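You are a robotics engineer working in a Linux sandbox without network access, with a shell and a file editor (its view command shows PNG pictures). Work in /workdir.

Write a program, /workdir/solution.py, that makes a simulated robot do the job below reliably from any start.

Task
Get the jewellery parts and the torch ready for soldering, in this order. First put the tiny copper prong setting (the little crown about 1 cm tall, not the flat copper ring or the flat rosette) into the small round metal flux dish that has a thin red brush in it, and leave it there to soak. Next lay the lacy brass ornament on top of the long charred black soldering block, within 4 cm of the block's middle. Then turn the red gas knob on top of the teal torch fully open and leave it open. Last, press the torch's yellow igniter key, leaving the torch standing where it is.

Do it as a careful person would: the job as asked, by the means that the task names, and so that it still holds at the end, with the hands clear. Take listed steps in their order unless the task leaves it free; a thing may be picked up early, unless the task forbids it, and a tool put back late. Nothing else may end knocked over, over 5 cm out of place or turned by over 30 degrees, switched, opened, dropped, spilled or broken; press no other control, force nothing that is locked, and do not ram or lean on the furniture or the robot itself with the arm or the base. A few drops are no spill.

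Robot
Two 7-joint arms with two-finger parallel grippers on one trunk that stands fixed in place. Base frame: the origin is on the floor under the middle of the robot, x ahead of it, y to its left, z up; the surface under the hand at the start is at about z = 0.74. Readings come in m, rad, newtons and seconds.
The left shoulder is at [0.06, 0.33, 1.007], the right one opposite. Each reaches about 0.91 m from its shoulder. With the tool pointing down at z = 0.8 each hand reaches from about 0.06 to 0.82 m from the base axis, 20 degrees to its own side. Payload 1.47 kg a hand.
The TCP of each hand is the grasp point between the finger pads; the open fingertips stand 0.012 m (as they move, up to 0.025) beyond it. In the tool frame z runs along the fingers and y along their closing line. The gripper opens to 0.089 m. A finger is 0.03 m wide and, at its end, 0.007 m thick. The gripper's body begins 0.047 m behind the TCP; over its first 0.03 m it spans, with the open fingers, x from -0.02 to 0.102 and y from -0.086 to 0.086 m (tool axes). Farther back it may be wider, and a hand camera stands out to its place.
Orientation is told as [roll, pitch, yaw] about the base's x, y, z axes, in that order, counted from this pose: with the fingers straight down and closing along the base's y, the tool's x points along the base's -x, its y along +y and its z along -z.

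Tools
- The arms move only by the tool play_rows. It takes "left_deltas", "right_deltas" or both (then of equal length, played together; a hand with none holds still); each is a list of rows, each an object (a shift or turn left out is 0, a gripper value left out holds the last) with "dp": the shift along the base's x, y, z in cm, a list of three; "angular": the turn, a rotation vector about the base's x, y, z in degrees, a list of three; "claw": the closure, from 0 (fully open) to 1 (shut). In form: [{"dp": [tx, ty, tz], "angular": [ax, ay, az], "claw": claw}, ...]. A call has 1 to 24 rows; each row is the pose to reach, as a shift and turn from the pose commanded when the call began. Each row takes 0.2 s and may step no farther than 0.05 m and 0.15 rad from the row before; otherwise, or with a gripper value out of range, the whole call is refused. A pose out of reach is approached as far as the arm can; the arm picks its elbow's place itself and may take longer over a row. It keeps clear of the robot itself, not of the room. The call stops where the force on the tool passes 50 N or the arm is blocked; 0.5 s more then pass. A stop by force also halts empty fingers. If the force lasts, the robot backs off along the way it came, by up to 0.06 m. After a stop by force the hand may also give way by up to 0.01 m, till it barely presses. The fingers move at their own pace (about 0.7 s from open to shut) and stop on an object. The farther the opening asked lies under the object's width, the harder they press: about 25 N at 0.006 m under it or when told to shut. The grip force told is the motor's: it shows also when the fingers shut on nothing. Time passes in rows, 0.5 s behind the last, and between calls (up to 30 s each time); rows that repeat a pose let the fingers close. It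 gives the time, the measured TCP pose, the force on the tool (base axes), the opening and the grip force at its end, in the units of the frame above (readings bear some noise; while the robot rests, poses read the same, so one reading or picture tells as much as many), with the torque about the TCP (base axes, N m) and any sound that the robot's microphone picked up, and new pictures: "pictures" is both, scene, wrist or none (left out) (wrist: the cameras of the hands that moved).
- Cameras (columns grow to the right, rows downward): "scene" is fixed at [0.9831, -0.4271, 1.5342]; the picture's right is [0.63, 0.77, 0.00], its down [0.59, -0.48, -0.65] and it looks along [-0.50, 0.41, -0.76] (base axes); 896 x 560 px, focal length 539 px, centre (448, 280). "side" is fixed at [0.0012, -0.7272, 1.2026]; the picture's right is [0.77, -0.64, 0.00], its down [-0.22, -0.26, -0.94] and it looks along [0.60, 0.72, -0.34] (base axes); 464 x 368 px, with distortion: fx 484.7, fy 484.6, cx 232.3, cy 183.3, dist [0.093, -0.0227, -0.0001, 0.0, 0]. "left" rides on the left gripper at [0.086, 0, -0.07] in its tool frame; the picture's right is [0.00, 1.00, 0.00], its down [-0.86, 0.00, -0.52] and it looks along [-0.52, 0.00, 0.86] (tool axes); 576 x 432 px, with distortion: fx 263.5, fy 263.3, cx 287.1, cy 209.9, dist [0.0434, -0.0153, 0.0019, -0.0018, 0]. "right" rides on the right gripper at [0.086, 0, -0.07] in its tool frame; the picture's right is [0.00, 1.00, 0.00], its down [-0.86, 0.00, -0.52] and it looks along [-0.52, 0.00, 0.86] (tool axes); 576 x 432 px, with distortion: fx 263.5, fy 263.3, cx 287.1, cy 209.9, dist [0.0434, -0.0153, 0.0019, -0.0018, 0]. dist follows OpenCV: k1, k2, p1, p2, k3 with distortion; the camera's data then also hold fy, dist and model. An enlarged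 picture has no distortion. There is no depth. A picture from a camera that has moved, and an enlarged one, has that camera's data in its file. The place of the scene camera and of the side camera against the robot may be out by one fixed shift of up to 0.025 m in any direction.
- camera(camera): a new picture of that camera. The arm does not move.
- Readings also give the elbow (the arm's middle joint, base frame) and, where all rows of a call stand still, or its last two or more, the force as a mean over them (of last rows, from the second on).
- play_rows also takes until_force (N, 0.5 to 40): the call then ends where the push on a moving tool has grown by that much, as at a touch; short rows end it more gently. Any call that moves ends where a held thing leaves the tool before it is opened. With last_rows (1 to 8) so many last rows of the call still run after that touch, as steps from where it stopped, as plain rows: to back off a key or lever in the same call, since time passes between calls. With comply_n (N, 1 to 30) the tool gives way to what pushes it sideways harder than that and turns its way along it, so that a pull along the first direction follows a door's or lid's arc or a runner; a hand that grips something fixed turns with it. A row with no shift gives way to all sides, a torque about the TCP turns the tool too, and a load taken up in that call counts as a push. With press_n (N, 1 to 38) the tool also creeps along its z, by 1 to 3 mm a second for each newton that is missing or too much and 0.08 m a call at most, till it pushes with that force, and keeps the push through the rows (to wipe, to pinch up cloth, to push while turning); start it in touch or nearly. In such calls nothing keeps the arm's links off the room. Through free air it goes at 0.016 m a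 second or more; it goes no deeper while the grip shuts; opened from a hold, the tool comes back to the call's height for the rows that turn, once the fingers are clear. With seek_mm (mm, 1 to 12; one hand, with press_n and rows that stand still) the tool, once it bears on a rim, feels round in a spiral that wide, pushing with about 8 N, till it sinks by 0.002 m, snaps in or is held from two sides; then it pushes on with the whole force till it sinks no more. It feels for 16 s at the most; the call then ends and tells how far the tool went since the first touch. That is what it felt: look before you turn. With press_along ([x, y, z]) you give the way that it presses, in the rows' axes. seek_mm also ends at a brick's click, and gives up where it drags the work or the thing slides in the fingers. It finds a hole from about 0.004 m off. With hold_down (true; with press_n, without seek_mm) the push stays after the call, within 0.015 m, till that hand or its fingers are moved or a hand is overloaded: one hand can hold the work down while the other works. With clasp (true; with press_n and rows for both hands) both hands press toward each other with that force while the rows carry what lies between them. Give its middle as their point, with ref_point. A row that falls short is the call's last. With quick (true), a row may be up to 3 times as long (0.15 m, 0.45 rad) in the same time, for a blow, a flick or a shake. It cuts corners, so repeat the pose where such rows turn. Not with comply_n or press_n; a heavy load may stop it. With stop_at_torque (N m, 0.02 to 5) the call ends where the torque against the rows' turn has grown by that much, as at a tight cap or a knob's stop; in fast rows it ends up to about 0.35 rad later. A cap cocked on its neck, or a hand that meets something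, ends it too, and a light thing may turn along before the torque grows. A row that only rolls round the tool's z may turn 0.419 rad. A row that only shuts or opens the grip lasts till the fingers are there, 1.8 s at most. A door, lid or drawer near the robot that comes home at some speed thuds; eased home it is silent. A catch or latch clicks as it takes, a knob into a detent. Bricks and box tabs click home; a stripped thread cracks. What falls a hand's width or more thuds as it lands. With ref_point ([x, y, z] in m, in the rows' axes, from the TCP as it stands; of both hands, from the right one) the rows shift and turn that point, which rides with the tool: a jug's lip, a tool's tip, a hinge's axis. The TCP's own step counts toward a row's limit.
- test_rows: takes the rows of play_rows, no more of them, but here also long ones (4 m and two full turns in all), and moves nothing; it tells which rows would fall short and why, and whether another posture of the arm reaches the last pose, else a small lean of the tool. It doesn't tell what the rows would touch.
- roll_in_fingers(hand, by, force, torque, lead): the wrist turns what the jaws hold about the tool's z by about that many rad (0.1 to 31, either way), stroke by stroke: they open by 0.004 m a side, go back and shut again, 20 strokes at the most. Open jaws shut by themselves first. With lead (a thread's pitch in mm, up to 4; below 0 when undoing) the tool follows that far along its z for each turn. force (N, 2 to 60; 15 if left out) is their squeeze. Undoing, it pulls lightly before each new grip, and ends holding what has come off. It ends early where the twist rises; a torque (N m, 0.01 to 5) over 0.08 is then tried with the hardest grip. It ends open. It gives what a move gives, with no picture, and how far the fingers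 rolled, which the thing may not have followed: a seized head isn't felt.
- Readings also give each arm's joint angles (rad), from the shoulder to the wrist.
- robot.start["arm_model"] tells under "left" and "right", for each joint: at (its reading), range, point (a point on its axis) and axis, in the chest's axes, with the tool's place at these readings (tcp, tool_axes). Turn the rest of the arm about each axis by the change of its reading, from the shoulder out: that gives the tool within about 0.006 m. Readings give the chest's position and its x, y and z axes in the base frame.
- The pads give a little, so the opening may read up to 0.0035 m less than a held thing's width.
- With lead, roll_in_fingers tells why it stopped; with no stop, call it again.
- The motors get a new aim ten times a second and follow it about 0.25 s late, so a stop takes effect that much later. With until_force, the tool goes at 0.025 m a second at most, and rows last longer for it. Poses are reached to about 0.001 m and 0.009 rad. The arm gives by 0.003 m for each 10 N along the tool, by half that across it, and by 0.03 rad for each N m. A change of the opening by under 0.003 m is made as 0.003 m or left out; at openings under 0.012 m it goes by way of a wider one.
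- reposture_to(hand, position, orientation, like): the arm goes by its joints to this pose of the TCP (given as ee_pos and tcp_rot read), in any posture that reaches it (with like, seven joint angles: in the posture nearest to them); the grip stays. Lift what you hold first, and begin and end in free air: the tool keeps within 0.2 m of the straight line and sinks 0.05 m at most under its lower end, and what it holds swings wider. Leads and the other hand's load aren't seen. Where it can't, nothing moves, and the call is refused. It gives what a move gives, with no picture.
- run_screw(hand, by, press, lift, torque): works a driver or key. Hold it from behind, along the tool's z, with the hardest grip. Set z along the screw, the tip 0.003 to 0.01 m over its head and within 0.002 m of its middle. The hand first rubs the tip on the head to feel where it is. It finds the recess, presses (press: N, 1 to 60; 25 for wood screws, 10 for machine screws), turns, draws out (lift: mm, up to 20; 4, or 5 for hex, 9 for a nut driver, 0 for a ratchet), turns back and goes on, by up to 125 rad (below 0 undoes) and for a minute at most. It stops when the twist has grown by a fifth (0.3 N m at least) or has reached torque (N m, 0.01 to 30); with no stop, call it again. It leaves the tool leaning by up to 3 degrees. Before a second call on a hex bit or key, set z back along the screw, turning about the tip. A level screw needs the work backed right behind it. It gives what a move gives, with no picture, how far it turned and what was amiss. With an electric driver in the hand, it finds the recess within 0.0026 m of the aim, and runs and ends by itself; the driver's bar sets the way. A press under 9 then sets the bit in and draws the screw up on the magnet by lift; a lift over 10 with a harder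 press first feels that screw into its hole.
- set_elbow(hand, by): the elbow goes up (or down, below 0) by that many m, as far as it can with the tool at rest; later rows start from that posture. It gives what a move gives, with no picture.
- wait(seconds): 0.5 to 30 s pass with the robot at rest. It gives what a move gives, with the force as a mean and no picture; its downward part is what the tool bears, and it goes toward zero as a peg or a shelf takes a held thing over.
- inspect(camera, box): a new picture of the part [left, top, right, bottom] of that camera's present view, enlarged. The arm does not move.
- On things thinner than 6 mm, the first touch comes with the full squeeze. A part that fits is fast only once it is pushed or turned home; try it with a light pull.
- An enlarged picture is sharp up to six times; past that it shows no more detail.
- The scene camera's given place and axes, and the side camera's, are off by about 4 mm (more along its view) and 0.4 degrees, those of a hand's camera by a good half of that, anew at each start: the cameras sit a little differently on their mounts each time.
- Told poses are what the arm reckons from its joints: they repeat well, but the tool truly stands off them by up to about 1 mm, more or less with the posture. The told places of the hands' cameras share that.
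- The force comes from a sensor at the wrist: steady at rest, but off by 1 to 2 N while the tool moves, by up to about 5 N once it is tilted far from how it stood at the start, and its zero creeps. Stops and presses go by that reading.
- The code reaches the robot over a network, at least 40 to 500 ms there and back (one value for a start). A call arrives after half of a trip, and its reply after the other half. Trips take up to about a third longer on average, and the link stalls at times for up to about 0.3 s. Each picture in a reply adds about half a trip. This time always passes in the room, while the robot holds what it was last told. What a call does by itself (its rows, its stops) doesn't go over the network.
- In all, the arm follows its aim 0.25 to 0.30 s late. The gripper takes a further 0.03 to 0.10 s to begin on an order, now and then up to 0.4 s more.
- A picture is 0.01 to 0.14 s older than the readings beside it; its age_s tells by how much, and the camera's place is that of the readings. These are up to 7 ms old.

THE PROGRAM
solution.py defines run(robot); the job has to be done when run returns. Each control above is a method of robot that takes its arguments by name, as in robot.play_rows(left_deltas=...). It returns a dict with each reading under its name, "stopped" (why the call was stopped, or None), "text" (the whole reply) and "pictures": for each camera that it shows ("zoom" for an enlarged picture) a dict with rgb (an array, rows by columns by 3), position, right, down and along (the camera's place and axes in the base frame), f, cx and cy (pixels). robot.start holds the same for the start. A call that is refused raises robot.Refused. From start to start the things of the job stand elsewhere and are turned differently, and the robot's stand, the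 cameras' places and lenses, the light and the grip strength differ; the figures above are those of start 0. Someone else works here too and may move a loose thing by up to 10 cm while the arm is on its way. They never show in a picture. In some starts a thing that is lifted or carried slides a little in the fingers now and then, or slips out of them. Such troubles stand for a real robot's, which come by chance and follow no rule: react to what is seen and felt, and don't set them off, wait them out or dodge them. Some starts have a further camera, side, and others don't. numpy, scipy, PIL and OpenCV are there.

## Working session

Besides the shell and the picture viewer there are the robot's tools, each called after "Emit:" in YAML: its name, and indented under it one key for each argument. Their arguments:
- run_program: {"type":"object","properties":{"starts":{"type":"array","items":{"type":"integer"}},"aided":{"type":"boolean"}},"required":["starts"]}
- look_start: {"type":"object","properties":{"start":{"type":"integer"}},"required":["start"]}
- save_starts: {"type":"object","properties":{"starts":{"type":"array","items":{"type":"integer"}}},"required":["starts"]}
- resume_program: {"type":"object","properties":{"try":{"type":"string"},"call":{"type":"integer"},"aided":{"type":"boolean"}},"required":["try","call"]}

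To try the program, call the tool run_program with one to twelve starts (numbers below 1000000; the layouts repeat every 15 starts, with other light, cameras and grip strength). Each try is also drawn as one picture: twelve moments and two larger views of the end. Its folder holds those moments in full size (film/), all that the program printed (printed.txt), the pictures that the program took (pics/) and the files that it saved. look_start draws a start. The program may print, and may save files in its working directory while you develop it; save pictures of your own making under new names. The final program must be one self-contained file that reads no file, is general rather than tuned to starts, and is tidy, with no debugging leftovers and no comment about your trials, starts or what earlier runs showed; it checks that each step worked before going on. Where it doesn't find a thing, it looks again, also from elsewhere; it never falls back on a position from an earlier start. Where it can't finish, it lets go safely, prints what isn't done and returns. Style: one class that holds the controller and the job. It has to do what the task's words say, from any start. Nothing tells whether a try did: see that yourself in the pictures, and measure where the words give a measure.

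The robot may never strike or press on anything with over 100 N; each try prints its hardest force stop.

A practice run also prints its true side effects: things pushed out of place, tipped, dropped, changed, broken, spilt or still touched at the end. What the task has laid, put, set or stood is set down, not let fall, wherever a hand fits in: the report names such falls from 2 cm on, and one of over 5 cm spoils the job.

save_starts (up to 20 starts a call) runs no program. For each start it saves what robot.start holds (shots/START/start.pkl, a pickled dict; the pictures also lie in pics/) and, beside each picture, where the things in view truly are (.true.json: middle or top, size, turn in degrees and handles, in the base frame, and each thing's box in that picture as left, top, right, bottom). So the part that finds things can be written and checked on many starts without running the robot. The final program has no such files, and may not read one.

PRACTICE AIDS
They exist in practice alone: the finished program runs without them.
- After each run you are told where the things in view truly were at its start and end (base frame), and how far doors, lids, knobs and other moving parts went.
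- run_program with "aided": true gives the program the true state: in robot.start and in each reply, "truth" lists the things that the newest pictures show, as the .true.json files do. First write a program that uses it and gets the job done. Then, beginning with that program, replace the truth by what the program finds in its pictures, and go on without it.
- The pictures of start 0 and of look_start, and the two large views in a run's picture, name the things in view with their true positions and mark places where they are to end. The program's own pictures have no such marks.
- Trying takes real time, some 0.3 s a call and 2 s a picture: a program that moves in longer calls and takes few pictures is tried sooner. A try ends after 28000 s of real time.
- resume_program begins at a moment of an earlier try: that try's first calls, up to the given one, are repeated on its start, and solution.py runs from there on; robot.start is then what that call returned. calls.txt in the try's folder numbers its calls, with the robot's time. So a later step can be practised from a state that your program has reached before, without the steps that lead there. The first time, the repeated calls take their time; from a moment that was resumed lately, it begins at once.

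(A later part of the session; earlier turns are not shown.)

View /workdir/v/sc0.png

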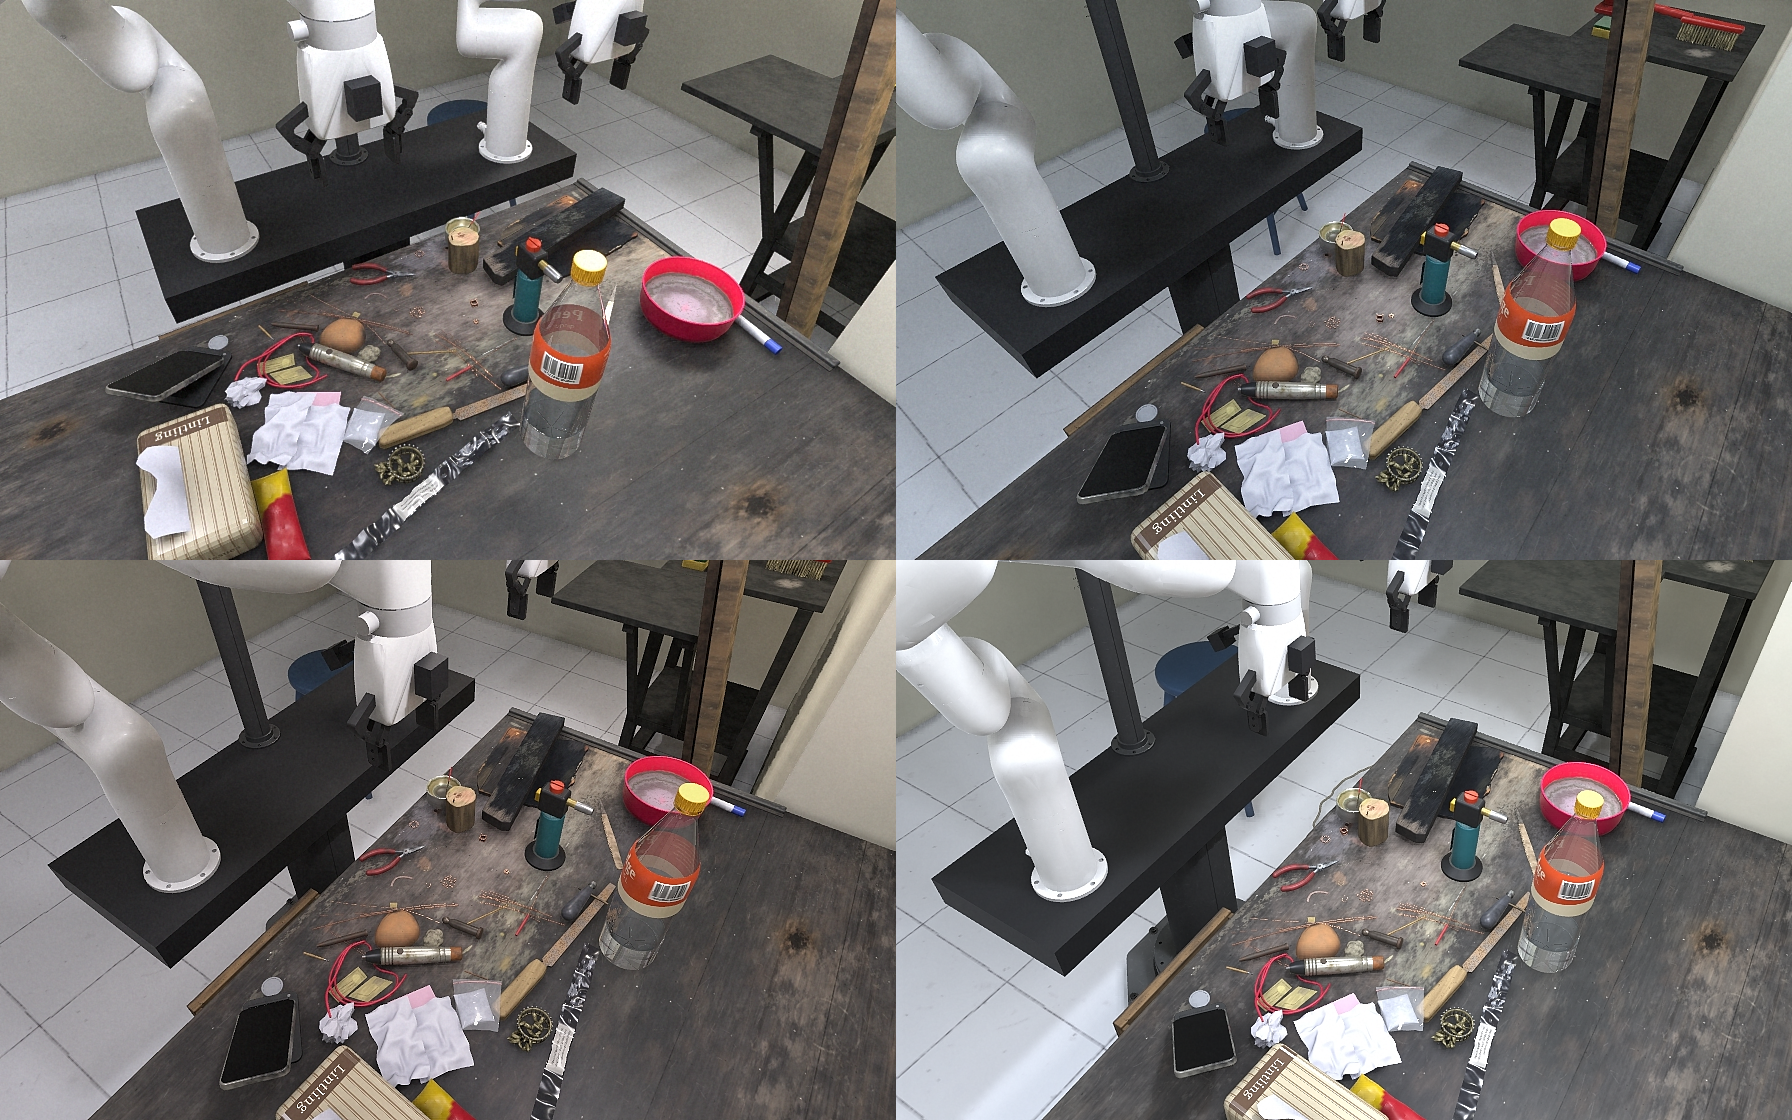

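View /workdir/v/sc1.png

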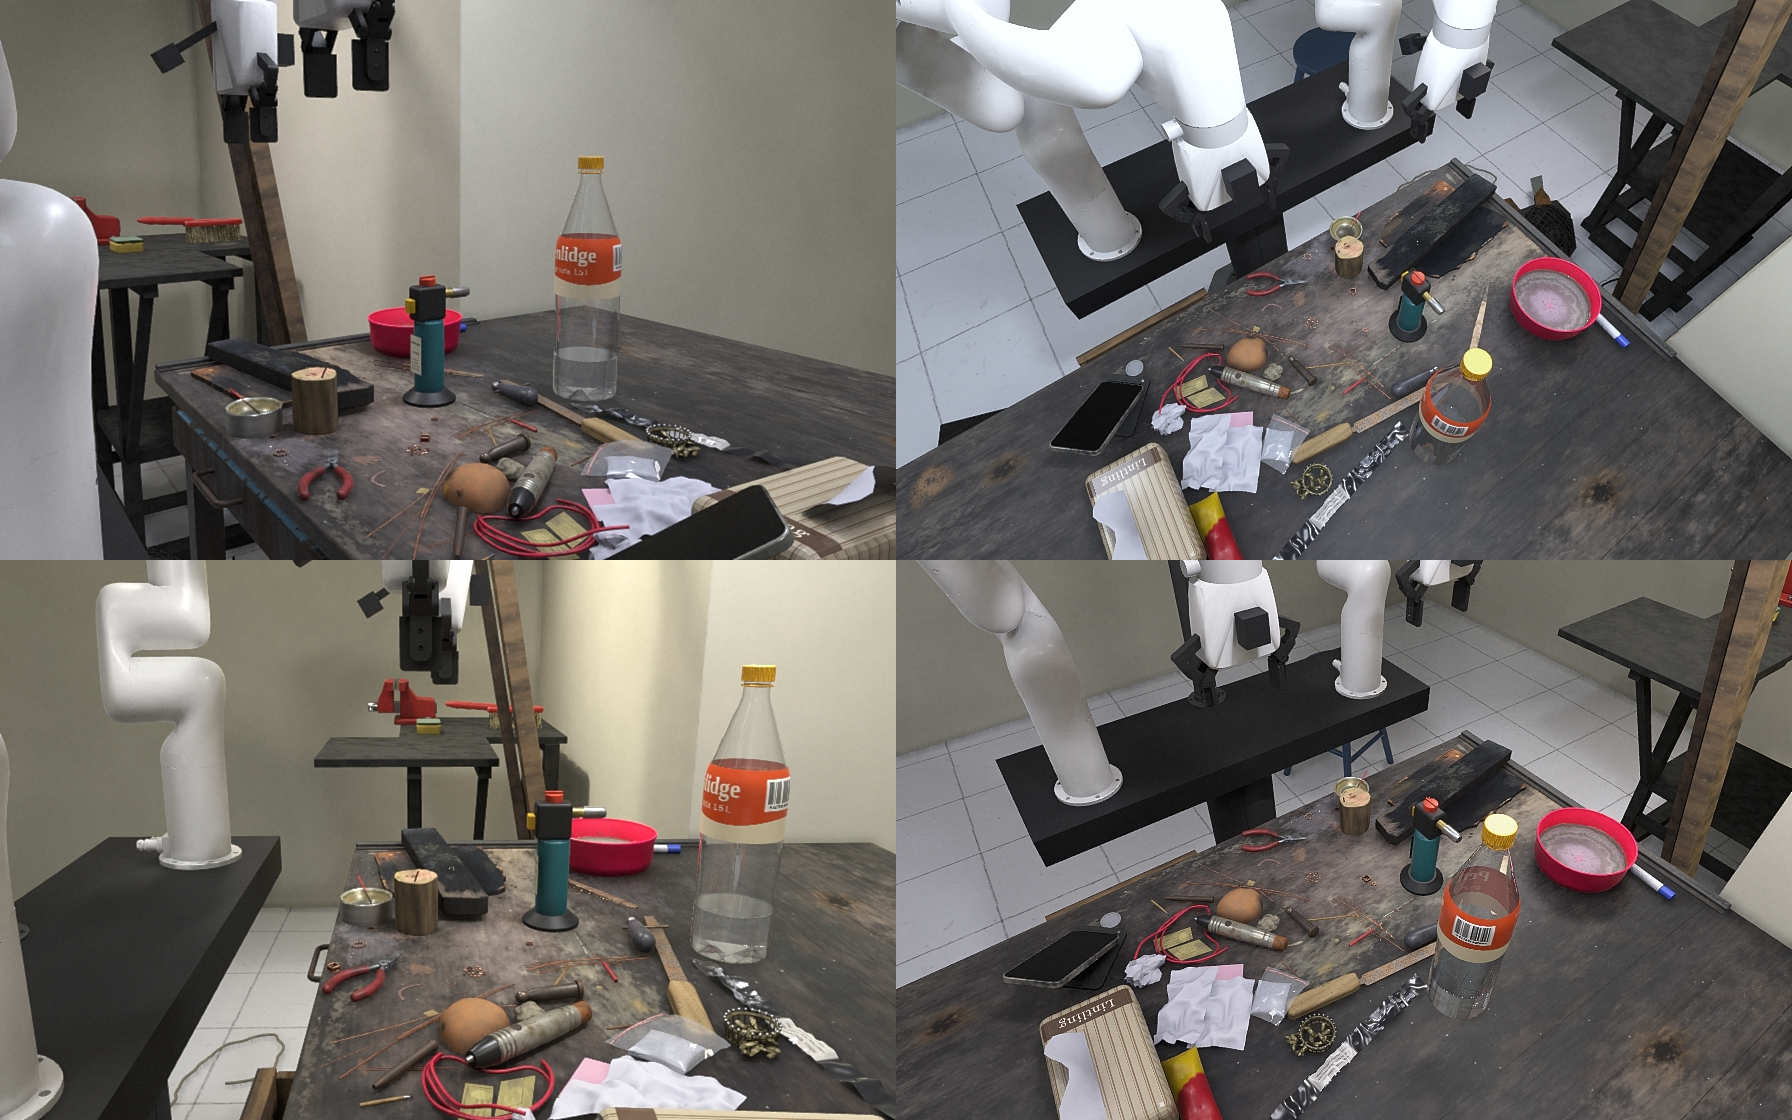

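```bash
cd /workdir; cat > base.py <<'E'
import numpy as np, pickle, cv2
from scipy.spatial.transform import Rotation as Rot
R0=np.diag([-1.,1.,-1.])
def ori(yaw=0,pitch=0,roll=0):
    return Rot.from_euler('xyz',[roll,pitch,yaw],degrees=True).as_matrix()@R0
class B:
    def __init__(s,robot):
        s.r=robot; s.last=robot.start; s.n=0
    def pose(s,h):
        return np.array(s.last[h+'_ee_pos']), Rot.from_euler('xyz',s.last[h+'_tcp_rot']).as_matrix()@R0
    def rows(s,h,p,R,claw=None,step=0.04,turn=0.13):
        p0,Ra=s.pose(h)
        d=np.array(p)-p0 if p is not None else np.zeros(3)
        w=Rot.from_matrix(R@Ra.T).as_rotvec() if R is not None else np.zeros(3)
        n=int(max(1,np.ceil(np.linalg.norm(d)/step),np.ceil(np.linalg.norm(w)/turn)))
        rows=[]
        for k in range(1,min(n,24)+1):
            r={'dp':list(map(float,d*100*k/n)),'angular':list(map(float,np.degrees(w)*k/n))}
            if claw is not None: r['claw']=claw
            rows.append(r)
        return rows,n<=24
    def go(s,h,p=None,R=None,claw=None,step=0.04,turn=0.13,**kw):
        while True:
            rows,done=s.rows(h,p,R,claw,step,turn)
            s.last=s.r.play_rows(**{h+'_deltas':rows},**kw)
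            if s.last['stopped']: print('STOP',s.last['stopped']); return s.last
            if done: return s.last
    def save(s,name,pic):
        pickle.dump(pic,open(name+'.pkl','wb'))
    def shot(s,h,name,at=None,half=72):
        if at is None:
            pic=s.r.camera(camera=h)['pictures'][h]
        else:
            p,R=s.pose(h)
            c=p+R@np.array([.086,0,-.07]); v=R.T@(np.array(at)-c)
            z=v@[-.5178,0,.8556]; u=287.1+263.5*v[1]/z; w=209.9+263.5*(v@[-.8556,0,-.5178])/z
            box=[int(max(0,u-half)),int(max(0,w-half*.75)),int(min(576,u+half)),int(min(432,w+half*.75))]
            rep=s.r.inspect(camera=h,box=box); pic=rep['pictures']['zoom']
            print(name,box,pic['rgb'].shape,{k:v for k,v in pic.items() if k!='rgb'})
        s.save(name,pic); return pic
    def look(s,h,at,dist,R):
        along=R@np.array([-.5178,0,.8556])
        c=np.array(at)-along*dist
        return s.go(h,c-R@np.array([.086,0,-.07]),R)
E
cat base.py > solution.py; cat >> solution.py <<'E'
def run(robot):
    b=B(robot)
    print(robot.start.keys())
    # start 0 exploration
    b.go('left',[0.40,0.35,1.1])
    S=[0.363,-0.105,0.744]
    b.look('right',S,0.2,ori(0)); print(b.last['text'])
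    b.shot('right','set_full'); b.shot('right','set_zoom',S,48)
    O=[0.753,-0.26,0.749]
    b.go('right',[0.5,-0.26,1.0])
    b.look('right',O,0.22,ori(0)); b.shot('right','orn_full'); b.shot('right','orn_zoom',O,72)
    b.go('right',[0.5,-0.26,1.05])
    K=[0.62,0.04,0.87]
    b.look('right',K,0.28,ori(90,-35)); print(b.last['text']); b.shot('right','torch_side_full'); b.shot('right','torch_side',K,100)
    b.go('right',[0.4,-0.3,1.1],ori(0))
    b.look('left',K,0.25,ori(0,-20)); b.shot('left','torch_back',K,72)
    b.go('left',[0.55,0.1,1.1],ori(0,25))
    b.look('left',[0.62,0.04,0.9],0.22,ori(0,31)); b.shot('left','torch_top',[0.62,0.04,0.9],72)
    D=[0.39,0.064,0.76]
    b.go('left',[0.42,0.07,1.05],ori(0,20))
    b.look('left',D,0.25,ori(0,20)); b.shot('left','dish',D,72); b.shot('left','dish_full')
    b.look('left',[0.486,0.218,0.77],0.33,ori(0,20)); b.shot('left','block_full')
    print(b.last['text'])
E
```

```text
(no output)
```

Emit:
run_program:
  starts: [0]
  aided: true

```text
start 0: the program ran to its end; ended at 34 s after 24 calls; force stops 0; side effects: none; picture: runs/002_start0/film.png
truly, at the start (base frame, m): copper prong setting middle [0.363, -0.105, 0.744], turned -175.0 degrees; flux dish middle [0.39, 0.064, 0.755], turned -90.0 degrees; brass filigree ornament middle [0.753, -0.26, 0.749], turned -98.0 degrees; charred soldering block middle [0.486, 0.218, 0.761], turned -90.0 degrees; torch gas knob middle [0.62, 0.04, 0.901], turned to 0.0 degrees (shut 0.0, open 120.0); torch igniter key middle [0.593, 0.04, 0.871], slid to -0.0 (shut 0.0, open 0.005); flux brush middle [0.387, 0.086, 0.768], turned -91.0 degrees; round wooden block middle [0.453, 0.025, 0.781], turned -90.0 degrees; butane torch middle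 [0.635, 0.04, 0.818], turned -90.0 degrees; sooted clay tile middle [0.439, 0.224, 0.744], turned -90.0 degrees; broken black tile middle [0.537, 0.248, 0.744], turned -90.0 degrees; copper halo ring middle [0.385, -0.028, 0.741], turned -90.0 degrees; steel binding wire middle [0.441, -0.06, 0.74], turned -90.0 degrees; chain nose pliers handle middle [0.384, -0.117, 0.745], turned to 0.0 degrees (shut 0.0, open 35.0); chain nose pliers middle [0.412, -0.116, 0.745], turned -90.0 degrees; tiny copper rosette middle [0.585, -0.031, 0.741], turned -90.0 degrees
truly, at the end (base frame, m): copper prong setting middle [0.363, -0.105, 0.744], turned -175.0 degrees; flux dish middle [0.39, 0.064, 0.755], turned -90.0 degrees; brass filigree ornament middle [0.753, -0.26, 0.749], turned -98.0 degrees; charred soldering block middle [0.486, 0.218, 0.761], turned -90.0 degrees; torch gas knob middle [0.62, 0.04, 0.901], turned to 0.0 degrees (shut 0.0, open 120.0); torch igniter key middle [0.593, 0.04, 0.871], slid to -0.0 (shut 0.0, open 0.005); sooted clay tile middle [0.439, 0.224, 0.744], turned -90.0 degrees; broken black tile middle [0.537, 0.248, 0.744], turned -90.0 degrees; flux brush middle [0.387, 0.086, 0.768], turned -91.0 degrees; round wooden block middle [0.453, 0.025, 0.781], turned -90.0 degrees; butane torch middle [0.635, 0.04, 0.818], turned -90.0 degrees; soldering tweezers leaf middle [0.702, 0.143, 0.745], turned to -0.0 degrees (shut 0.0, open 2.0); soldering tweezers middle [0.694, 0.155, 0.741], turned -90.0 degrees; metal scrap middle [0.383, -0.004, 0.741], turned -90.0 degrees; rusty chasing punch middle [0.444, -0.292, 0.746], turned -90.0 degrees; brass shanked ball burr middle [0.429, -0.337, 0.742], turned -90.0 degrees
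truly, parts that move: torch gas knob turns from 0 (shut) to 120 (open) degrees: 0 at the start, 0 to 0 on the way, 0 at the end; torch igniter key slides from 0 (shut) to 5 (open) mm: -0 at the start, -0 to -0 on the way, -0 at the end; chain nose pliers handle turns from 0 (shut) to 35 (open) degrees: 0 at the start, 0 to 0 on the way, 0 at the end; soldering tweezers leaf turns from 0 (shut) to 2 (open) degrees: -0 at the start, -0 to -0 on the way, -0 at the end
617, 1.0029]
right_tcp_rot: [0.122, -0.399, 0.956]
right_contact_force: [-0.2, -0.1, 0.1]
right_moment: [0.01, -0.03, -0.01]
right_grip_width: 0.0888
right_grip_force: 0.0
right_joint angles: [2.44, -1.824, -0.84, 1.84, -1.555, 1.925, -3.06]
right_elbow: [0.309, -0.4889, 0.9679]
right hand out of reach, approached as far as the arm can: row 9 (row 9: joint 7 at its end (1 is at the shoulder); short by 0.012 m and 0.105 rad)
right joints allow a turn about the tool's z of: [6.109, 0.0]
chest position: [0.0, 0.0, 1.0071]
chest axes: [[1.0, 0.0, 0.0], [0.0, 1.0, 0.0], [0.0, 0.0, 1.0]]
torch_side [229, 163, 429, 313] (435, 576, 3) {'position': array([ 0.5207, -0.2521,  1.0339]), 'right': array([-0.8377,  0.5346,  0.1124]), 'down': array([0.3913, 0.4437, 0.8062]), 'along': array([ 0.3811,  0.7193, -0.5808]), 'f': 764.6, 'cx': 167.7, 'cy': 137.3, 'age_s': 0.104}
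torch_back [214, 155, 358, 263] (435, 576, 3) {'position': array([0.426 , 0.0394, 1.0261]), 'right': array([0.0025, 1.    , 0.0018]), 'down': array([ 0.6286, -0.0029,  0.7778]), 'along': array([ 0.7778, -0.0008, -0.6286]), 'f': 1057.4, 'cx': 291.7, 'cy': 221.3, 'age_s': 0.101}
torch_top [167, 221, 311, 329] (435, 576, 3) {'position': array([0.4949, 0.0949, 1.1866]), 'right': array([ 1.2e-03,  1.0e+00, -6.0e-04]), 'down': array([ 0.9856, -0.0011,  0.1691]), 'along': array([ 1.691e-01, -8.000e-04, -9.856e-01]), 'f': 1063.8, 'cx': 479.5, 'cy': -42.5, 'age_s': 0.104}
dish [214, 153, 358, 261] (435, 576, 3) {'position': array([0.3437, 0.0626, 1.0046]), 'right': array([-3.6e-03,  1.0e+00,  9.0e-04]), 'down': array([0.9808, 0.0034, 0.1948]), 'along': array([ 0.1948,  0.0015, -0.9808]), 'f': 1057.4, 'cx': 291.7, 'cy': 229.3, 'age_s': 0.107}
time: 34.0
left_ee_pos: [0.4773, 0.217, 0.9991]
left_tcp_rot: [-0.006, 0.343, -0.004]
left_contact_force: [0.4, 0.2, 0.2]
left_moment: [-0.03, 0.05, 0.03]
left_grip_width: 0.0888
left_grip_force: 0.1
left_joint angles: [0.899, 0.178, -0.742, 1.752, 0.173, 1.599, -3.023]
left_elbow: [0.144, 0.2821, 1.2881]
right_ee_pos: [0.4009, -0.2999, 1.0991]
right_tcp_rot: [-0.002, 0.004, -0.004]
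right_contact_force: [-0.2, 0.0, 0.1]
right_moment: [0.0, -0.03, -0.01]
right_grip_width: 0.0888
right_grip_force: 0.0
right_joint angles: [2.089, -1.428, -0.686, 1.953, -0.979, 2.29, -1.941]
right_elbow: [0.2298, -0.56, 1.089]
left joints allow a turn about the tool's z of: [0.0, -6.283]
chest position: [0.0, -0.0001, 1.0071]
chest axes: [[1.0, 0.0, 0.0], [0.0, 1.0, 0.0001], [0.0, -0.0001, 1.0]]
```

```bash
cd /workdir; ls runs/002_start0 runs/002_start0/pics; cat runs/002_start0/printed.txt | cut -c1-400 | head -60; cat runs/002_start0/calls.txt | head -30 | cut -c1-200
```

```text
runs/002_start0:
block_full.pkl
calls.txt
dish.pkl
dish_full.pkl
film
film.png
orn_full.pkl
orn_zoom.pkl
pics
printed.txt
set_full.pkl
set_zoom.pkl
solution.py
torch_back.pkl
torch_side.pkl
torch_side_full.pkl
torch_top.pkl

runs/002_start0/pics:
000_left.json
000_left.png
000_right.json
000_right.png
000_scene.json
000_scene.png
000_side.json
000_side.png
003_right.json
003_right.png
004_zoom.json
004_zoom.png
008_right.json
008_right.png
009_zoom.json
009_zoom.png
013_right.json
013_right.png
014_zoom.json
014_zoom.png
018_zoom.json
018_zoom.png
022_zoom.json
022_zoom.png
025_zoom.json
025_zoom.png
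027_left.json
027_left.png
029_left.json
029_left.png
dict_keys(['stopped', 'text', 'time', 'left_ee_pos', 'left_tcp_rot', 'left_contact_force', 'left_moment', 'left_grip_width', 'left_grip_force', 'left_joint angles', 'left_elbow', 'right_ee_pos', 'right_tcp_rot', 'right_contact_force', 'right_moment', 'right_grip_width', 'right_grip_force', 'right_joint angles', 'right_elbow', 'chest position', 'chest axes', 'truth', 'pictures', 'arm_model'])
time: 4.1
left_ee_pos: [0.3997, 0.3503, 1.0998]
left_tcp_rot: [0.0, 0.0, 0.0]
left_contact_force: [0.4, -0.1, 0.1]
left_moment: [0.01, 0.05, 0.01]
left_grip_width: 0.0888
left_grip_force: 0.0
left_joint angles: [0.948, -0.663, -0.682, 2.077, -0.4, 1.606, -2.779]
left_elbow: [-0.0001, 0.47, 1.2629]
right_ee_pos: [0.3452, -0.1049, 0.8452]
right_tcp_rot: [-0.003, 0.003, -0.002]
right_contact_force: [0.1, -0.2, 0.0]
right_moment: [0.03, 0.02, 0.01]
right_grip_width: 0.0888
right_grip_force: 0.1
right_joint angles: [1.019, -0.159, -0.354, 2.59, -0.086, 0.707, -2.407]
right_elbow: [0.077, -0.3378, 1.304]
right joints allow a turn about the tool's z of: [5.585, -0.698]
chest position: [0.0, 0.0, 1.0071]
chest axes: [[1.0, 0.0, 0.0], [0.0, 1.0, 0.0], [0.0, 0.0, 1.0]]
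set_zoom [239, 174, 335, 246] (435, 576, 3) {'position': array([ 0.2589, -0.1034,  0.9157]), 'right': array([ 2.9e-03,  1.0e+00, -9.0e-04]), 'down': array([ 0.856 , -0.0019,  0.5169]), 'along': array([ 0.5169, -0.0024, -0.856 ]), 'f': 1582.9, 'cx': 288.1, 'cy': 217.0, 'age_s': 0.115}
orn_zoom [214, 155, 358, 263] (435, 576, 3) {'position': array([ 0.6393, -0.258 ,  0.9376]), 'right': array([ 3.e-03,  1.e+00, -6.e-04]), 'down': array([ 0.8561, -0.0022,  0.5169]), 'along': array([ 0.5169, -0.0021, -0.8561]), 'f': 1057.4, 'cx': 291.7, 'cy': 221.3, 'age_s': 0.097}
time: 17.4
left_ee_pos: [0.3998, 0.3499, 1.0997]
left_tcp_rot: [0.0, 0.0, 0.0]
left_contact_force: [0.2, 0.0, 0.0]
left_moment: [0.01, 0.03, 0.0]
left_grip_width: 0.0888
left_grip_force: 0.0
left_joint angles: [0.948, -0.663, -0.682, 2.077, -0.4, 1.606, -2.779]
left_elbow: [-0.0001, 0.47, 1.2629]
right_ee_pos: [0.5751, -0.1617, 1.0029]
right_tcp_rot: [0.122, -0.399, 0.956]
right_contact_force: [-0.2, -0.1, 0.1]
right_moment: [0.01, -0.03, -0.01]
right_grip_width: 0.0888
right_grip_force: 0.0
right_joint angles: [2.44, -1.824, -0.84, 1.84, -1.555, 1.925, -3.06]
right_elbow: [0.309, -0.4889, 0.9679]
right hand out of reach, approached as far as the arm can: row 9 (row 9: joint 7 at its end (1 is at the shoulder); short by 0.012 m and 0.105 rad)
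right joints allow a turn about the tool's z of: [6.109, 0.0]
chest position: [0.0, 0.0, 1.0071]
chest axes: [[1.0, 0.0, 0.0], [0.0, 1.0, 0.0], [0.0, 0.0, 1.0]]
torch_side [229, 163, 429, 313] (435, 576, 3) {'position': array([ 0.5207, -0.2521,  1.0339]), 'right': array([-0.8377,  0.5346,  0.1124]), 'down': array([0.3913, 0.4437, 0.8062]), 'along': array([ 0.3811,  0.7193, -0.5808]), 'f': 764.6, 'cx': 167.7, 'cy': 137.3, 'age_s': 0.104}
torch_back [214, 155, 358, 263] (435, 576, 3) {'position': array([0.426 , 0.0394, 1.0261]), 'right': array([0.0025, 1.    , 0.0018]), 'down': array([ 0.6286, -0.0029,  0.7778]), 'along': array([ 0.7778, -0.0008, -0.6286]), 'f': 1057.4, 'cx': 291.7, 'cy': 221.3, 'age_s': 0.101}
torch_top [167, 221, 311, 329] (435, 576, 3) {'position': array([0.4949, 0.0949, 1.1866]), 'right': array([ 1.2e-03,  1.0e+00, -6.0e-04]), 'down': array([ 0.9856, -0.0011,  0.1691]), 'along': array([ 1.691e-01, -8.000e-04, -9.856e-01]), 'f': 1063.8, 'cx': 479.5, 'cy': -42.5, 'age_s': 0.104}
dish [214, 153, 358, 261] (435, 576, 3) {'position': array([0.3437, 0.0626, 1.0046]), 'right': array([-3.6e-03,  1.0e+00,  9.0e-04]), 'down': array([0.9808, 0.0034, 0.1948]), 'along': array([ 0.1948,  0.0015, -0.9808]), 'f': 1057.4, 'cx': 291.7, 'cy': 229.3, 'age_s': 0.107}
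time: 34.0
left_ee_pos: [0.4773, 0.217, 0.9991]
left_tcp_rot: [-0.006, 0.343, -0.004]
left_contact_force: [0.4, 0.2, 0.2]
left_moment: [-0.03, 0.05, 0.03]
left_grip_width: 0.0888
left_grip_force: 0.1
left_joint angles: [0.899, 0.178, -0.742, 1.752, 0.173, 1.599, -3.023]
left_elbow: [0.144, 0.2821, 1.2881]
right_ee_pos: [0.4009, -0.2999, 1.0991]
right_tcp_rot: [-0.002, 0.004, -0.004]
right_contact_force: [-0.2, 0.0, 0.1]
1 1.9 s play_rows
2 4.1 s play_rows
3 4.3 s camera
4 4.6 s inspect
5 6.9 s play_rows
6 9.9 s play_rows
7 10.1 s camera
8 10.4 s inspect
9 13.7 s play_rows
10 17.4 s play_rows
11 17.6 s camera
12 17.9 s inspect
13 21.4 s play_rows
14 24.0 s play_rows
15 24.2 s inspect
16 26.6 s play_rows
17 27.7 s play_rows
18 27.9 s inspect
19 30.0 s play_rows
20 31.5 s play_rows
21 31.8 s inspect
22 32.1 s camera
23 34.0 s play_rows
24 34.2 s camera
```

```bash
cd /workdir; cat > mont.py <<'E'
import sys,cv2,numpy as np
def mont(ims,out,cols=3,w=576,h=435):
    T=[]
    for i in ims:
        if isinstance(i,str): i=cv2.imread(i)
        s=min(w/i.shape[1],h/i.shape[0]); i=cv2.resize(i,None,fx=s,fy=s,interpolation=cv2.INTER_AREA if s<1 else cv2.INTER_CUBIC) if abs(s-1)>.01 else i
        c=np.zeros((h,w,3),np.uint8); i=i[:h,:w]; c[:i.shape[0],:i.shape[1]]=i; T.append(c)
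    while len(T)%cols: T.append(np.zeros((h,w,3),np.uint8))
    cv2.imwrite(out,np.vstack([np.hstack(T[k:k+cols]) for k in range(0,len(T),cols)]))
if __name__=='__main__':
    mont(sys.argv[3:],sys.argv[1],int(sys.argv[2]))
E
P=runs/002_start0/pics; python3 mont.py v/a.png 3 $P/003_right.png $P/004_zoom.png $P/009_zoom.png $P/014_zoom.png $P/018_zoom.png $P/022_zoom.png $P/025_zoom.png $P/027_left.png $P/029_left.png
```

```text
(no output)
```

View /workdir/v/a.png

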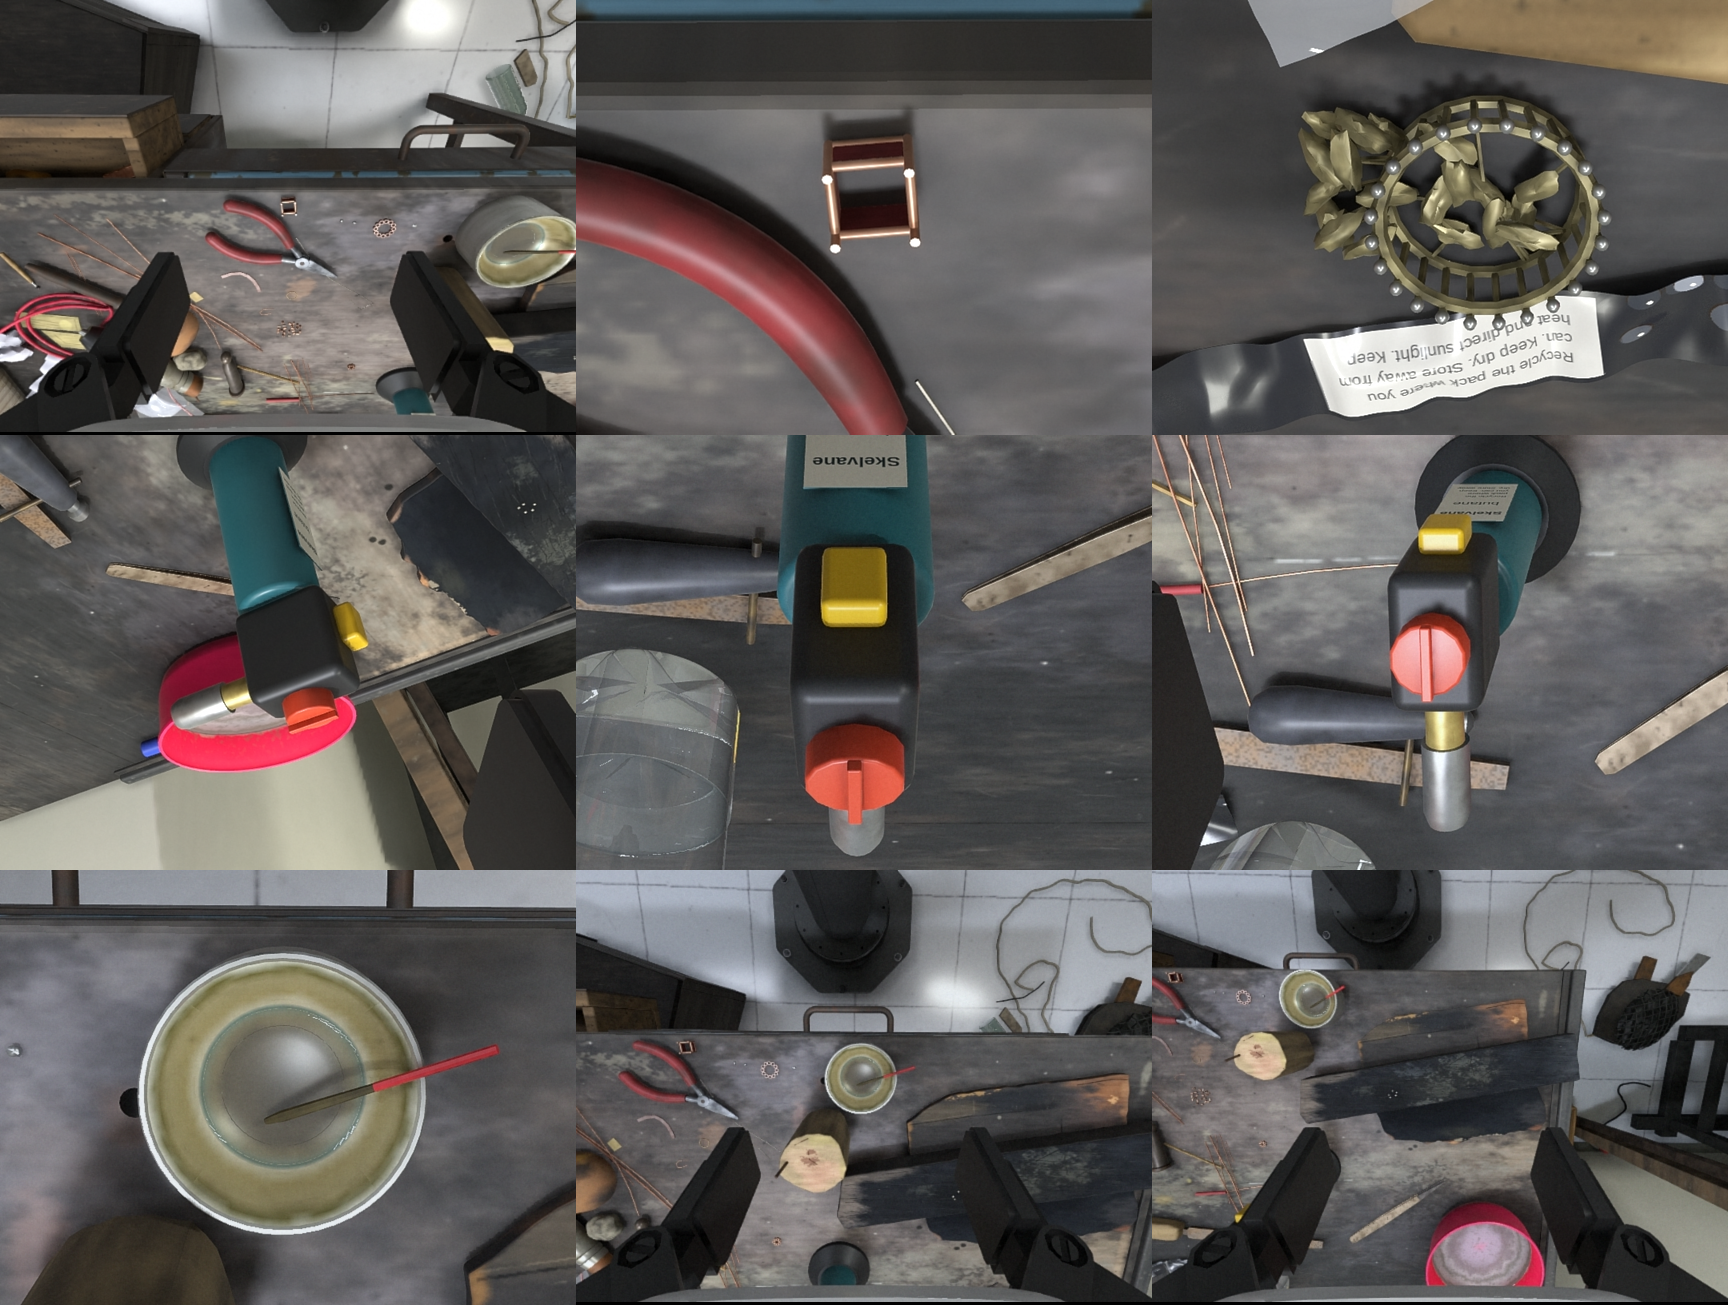

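```bash
cd /workdir; cat base.py > solution.py; cat >> solution.py <<'E'
def zoom(robot,b,cam,at,half,name):
    p=robot.start['pictures'][cam]; v=np.array(at)-p['position']; z=v@p['along']
    u=p['cx']+p['f']*(v@p['right'])/z; w=p['cy']+p['f']*(v@p['down'])/z
    H,W=p['rgb'].shape[:2]
    box=[int(max(0,u-half)),int(max(0,w-half*H/W)),int(min(W,u+half)),int(min(H,w+half*H/W))]
    pic=robot.inspect(camera=cam,box=box)['pictures']['zoom']; b.save(name,pic); print(name,pic['rgb'].shape,pic['f'])
def run(robot):
    b=B(robot)
    zoom(robot,b,'scene',[0.58,0.04,0.82],125,'torch')
    zoom(robot,b,'scene',[0.36,0.05,0.77],100,'dish')
    zoom(robot,b,'scene',[0.703,-0.26,0.75],75,'orn')
    b.go('left',[0.40,0.4,1.1])
    b.go('right',[0.42,-0.25,0.88],ori(0))
    zoom(robot,b,'scene',[0.42,-0.25,0.97],280,'grip0')
    b.go('right',[0.42,-0.25,0.88],ori(-90),claw=0)
    zoom(robot,b,'scene',[0.42,-0.25,0.97],280,'grip90')
    for c in (0.25,0.5,0.75,0.9,1):
        b.go('right',claw=c); print(c,b.last['right_grip_width'],b.last['right_grip_force'],b.last['time'])
    zoom(robot,b,'scene',[0.42,-0.25,0.97],280,'grip90c')
    print(b.last['text'])
E
```

```text
(no output)
```

Emit:
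run_program:
  starts: [7]
  aided: true

```text
start 7: the program ran to its end; ended at 16 s after 14 calls; force stops 0; side effects: none; picture: runs/003_start7/film.png
truly, at the start (base frame, m): copper prong setting middle [0.313, -0.094, 0.744], turned 132.0 degrees; flux dish middle [0.34, 0.064, 0.755], turned -90.0 degrees; brass filigree ornament middle [0.703, -0.26, 0.749], turned -98.0 degrees; charred soldering block middle [0.436, 0.218, 0.761], turned -90.0 degrees; torch gas knob middle [0.57, 0.04, 0.901], turned to 0.0 degrees (shut 0.0, open 120.0); torch igniter key middle [0.543, 0.04, 0.871], slid to -0.0 (shut 0.0, open 0.005); butane torch middle [0.585, 0.04, 0.818], turned -90.0 degrees; round wooden block middle [0.403, 0.025, 0.781], turned -90.0 degrees; flux brush middle [0.337, 0.086, 0.768], turned -91.0 degrees; sooted clay tile middle [0.389, 0.224, 0.744], turned -90.0 degrees; broken black tile middle [0.487, 0.248, 0.744], turned -90.0 degrees; clay crucible middle [0.455, -0.232, 0.754], turned -98.0 degrees; bright copper wire middle [0.412, -0.214, 0.742], turned -90.0 degrees; thick copper wire middle [0.422, -0.219, 0.741], turned -90.0 degrees; fine copper wire middle [0.392, -0.233, 0.74], turned -90.0 degrees; brass square middle [0.416, -0.194, 0.74], turned -90.0 degrees
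truly, at the end (base frame, m): copper prong setting middle [0.313, -0.094, 0.744], turned 132.0 degrees; flux dish middle [0.34, 0.064, 0.755], turned -90.0 degrees; brass filigree ornament middle [0.703, -0.26, 0.749], turned -98.0 degrees; charred soldering block middle [0.436, 0.218, 0.761], turned -90.0 degrees; torch gas knob middle [0.57, 0.04, 0.901], turned to 0.0 degrees (shut 0.0, open 120.0); torch igniter key middle [0.543, 0.04, 0.871], slid to -0.0 (shut 0.0, open 0.005); clay crucible middle [0.455, -0.232, 0.754], turned -98.0 degrees; rusty chasing punch middle [0.394, -0.292, 0.746], turned -90.0 degrees; thick copper wire middle [0.422, -0.219, 0.741], turned -90.0 degrees; fine copper wire middle [0.392, -0.233, 0.74], turned -90.0 degrees; bright copper wire middle [0.412, -0.214, 0.742], turned -90.0 degrees; fine copper wire middle [0.401, -0.289, 0.74], turned -90.0 degrees; fine copper wire middle [0.399, -0.292, 0.74], turned -90.0 degrees; brass square middle [0.416, -0.194, 0.74], turned -90.0 degrees; rotary handpiece middle [0.504, -0.256, 0.753], turned -90.0 degrees; bright copper wire middle [0.441, -0.189, 0.741], turned -90.0 degrees
truly, parts that move: torch gas knob turns from 0 (shut) to 120 (open) degrees: 0 at the start, 0 to 0 on the way, 0 at the end; torch igniter key slides from 0 (shut) to 5 (open) mm: -0 at the start, -0 to -0 on the way, -0 at the end
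torch (560, 896, 3) 2744.0
dish (560, 896, 3) 3446.4
orn (560, 896, 3) 4583.0
grip0 (560, 896, 3) 1230.9
grip90 (560, 896, 3) 1230.9
0.25 0.067 0.0 10.6
0.5 0.0448 0.1 11.7
0.75 0.0218 0.0 12.8
0.9 0.01 0.0 14.0
1 0.0 18.4 15.2
grip90c (560, 896, 3) 1230.9
time: 15.2
left_ee_pos: [0.3999, 0.3998, 1.1002]
left_tcp_rot: [0.0, 0.0, 0.0]
left_contact_force: [0.1, 0.2, 0.1]
left_mean force: [0.11, 0.14, 0.06]
left_moment: [-0.03, 0.02, 0.0]
left_grip_width: 0.0888
left_grip_force: 0.1
left_joint angles: [0.991, -0.742, -0.777, 2.047, -0.496, 1.66, -2.826]
left_elbow: [-0.002, 0.4929, 1.248]
right_ee_pos: [0.4204, -0.2498, 0.8802]
right_tcp_rot: [0.0, -0.005, -1.573]
right_contact_force: [0.1, -0.2, 0.1]
right_mean force: [0.03, -0.19, 0.26]
right_moment: [0.03, 0.01, 0.0]
right_grip_width: 0.0
right_grip_force: 18.4
right_joint angles: [1.096, -0.319, -0.864, 2.522, -0.328, 0.859, -1.094]
right_elbow: [0.068, -0.4009, 1.2959]
right joints allow a turn about the tool's z of: [4.363, -2.443]
chest position: [0.0001, -0.0001, 1.007]
chest axes: [[1.0, 0.0, 0.0], [0.0, 1.0, 0.0], [0.0, 0.0, 1.0]]
```

```bash
cd /workdir; P=runs/003_start7/pics; python3 -c "
from mont import *
import glob
mont(sorted(glob.glob('$P/*zoom.png')),'v/a.png',2,896,560)"
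```

```text
(no output)
```

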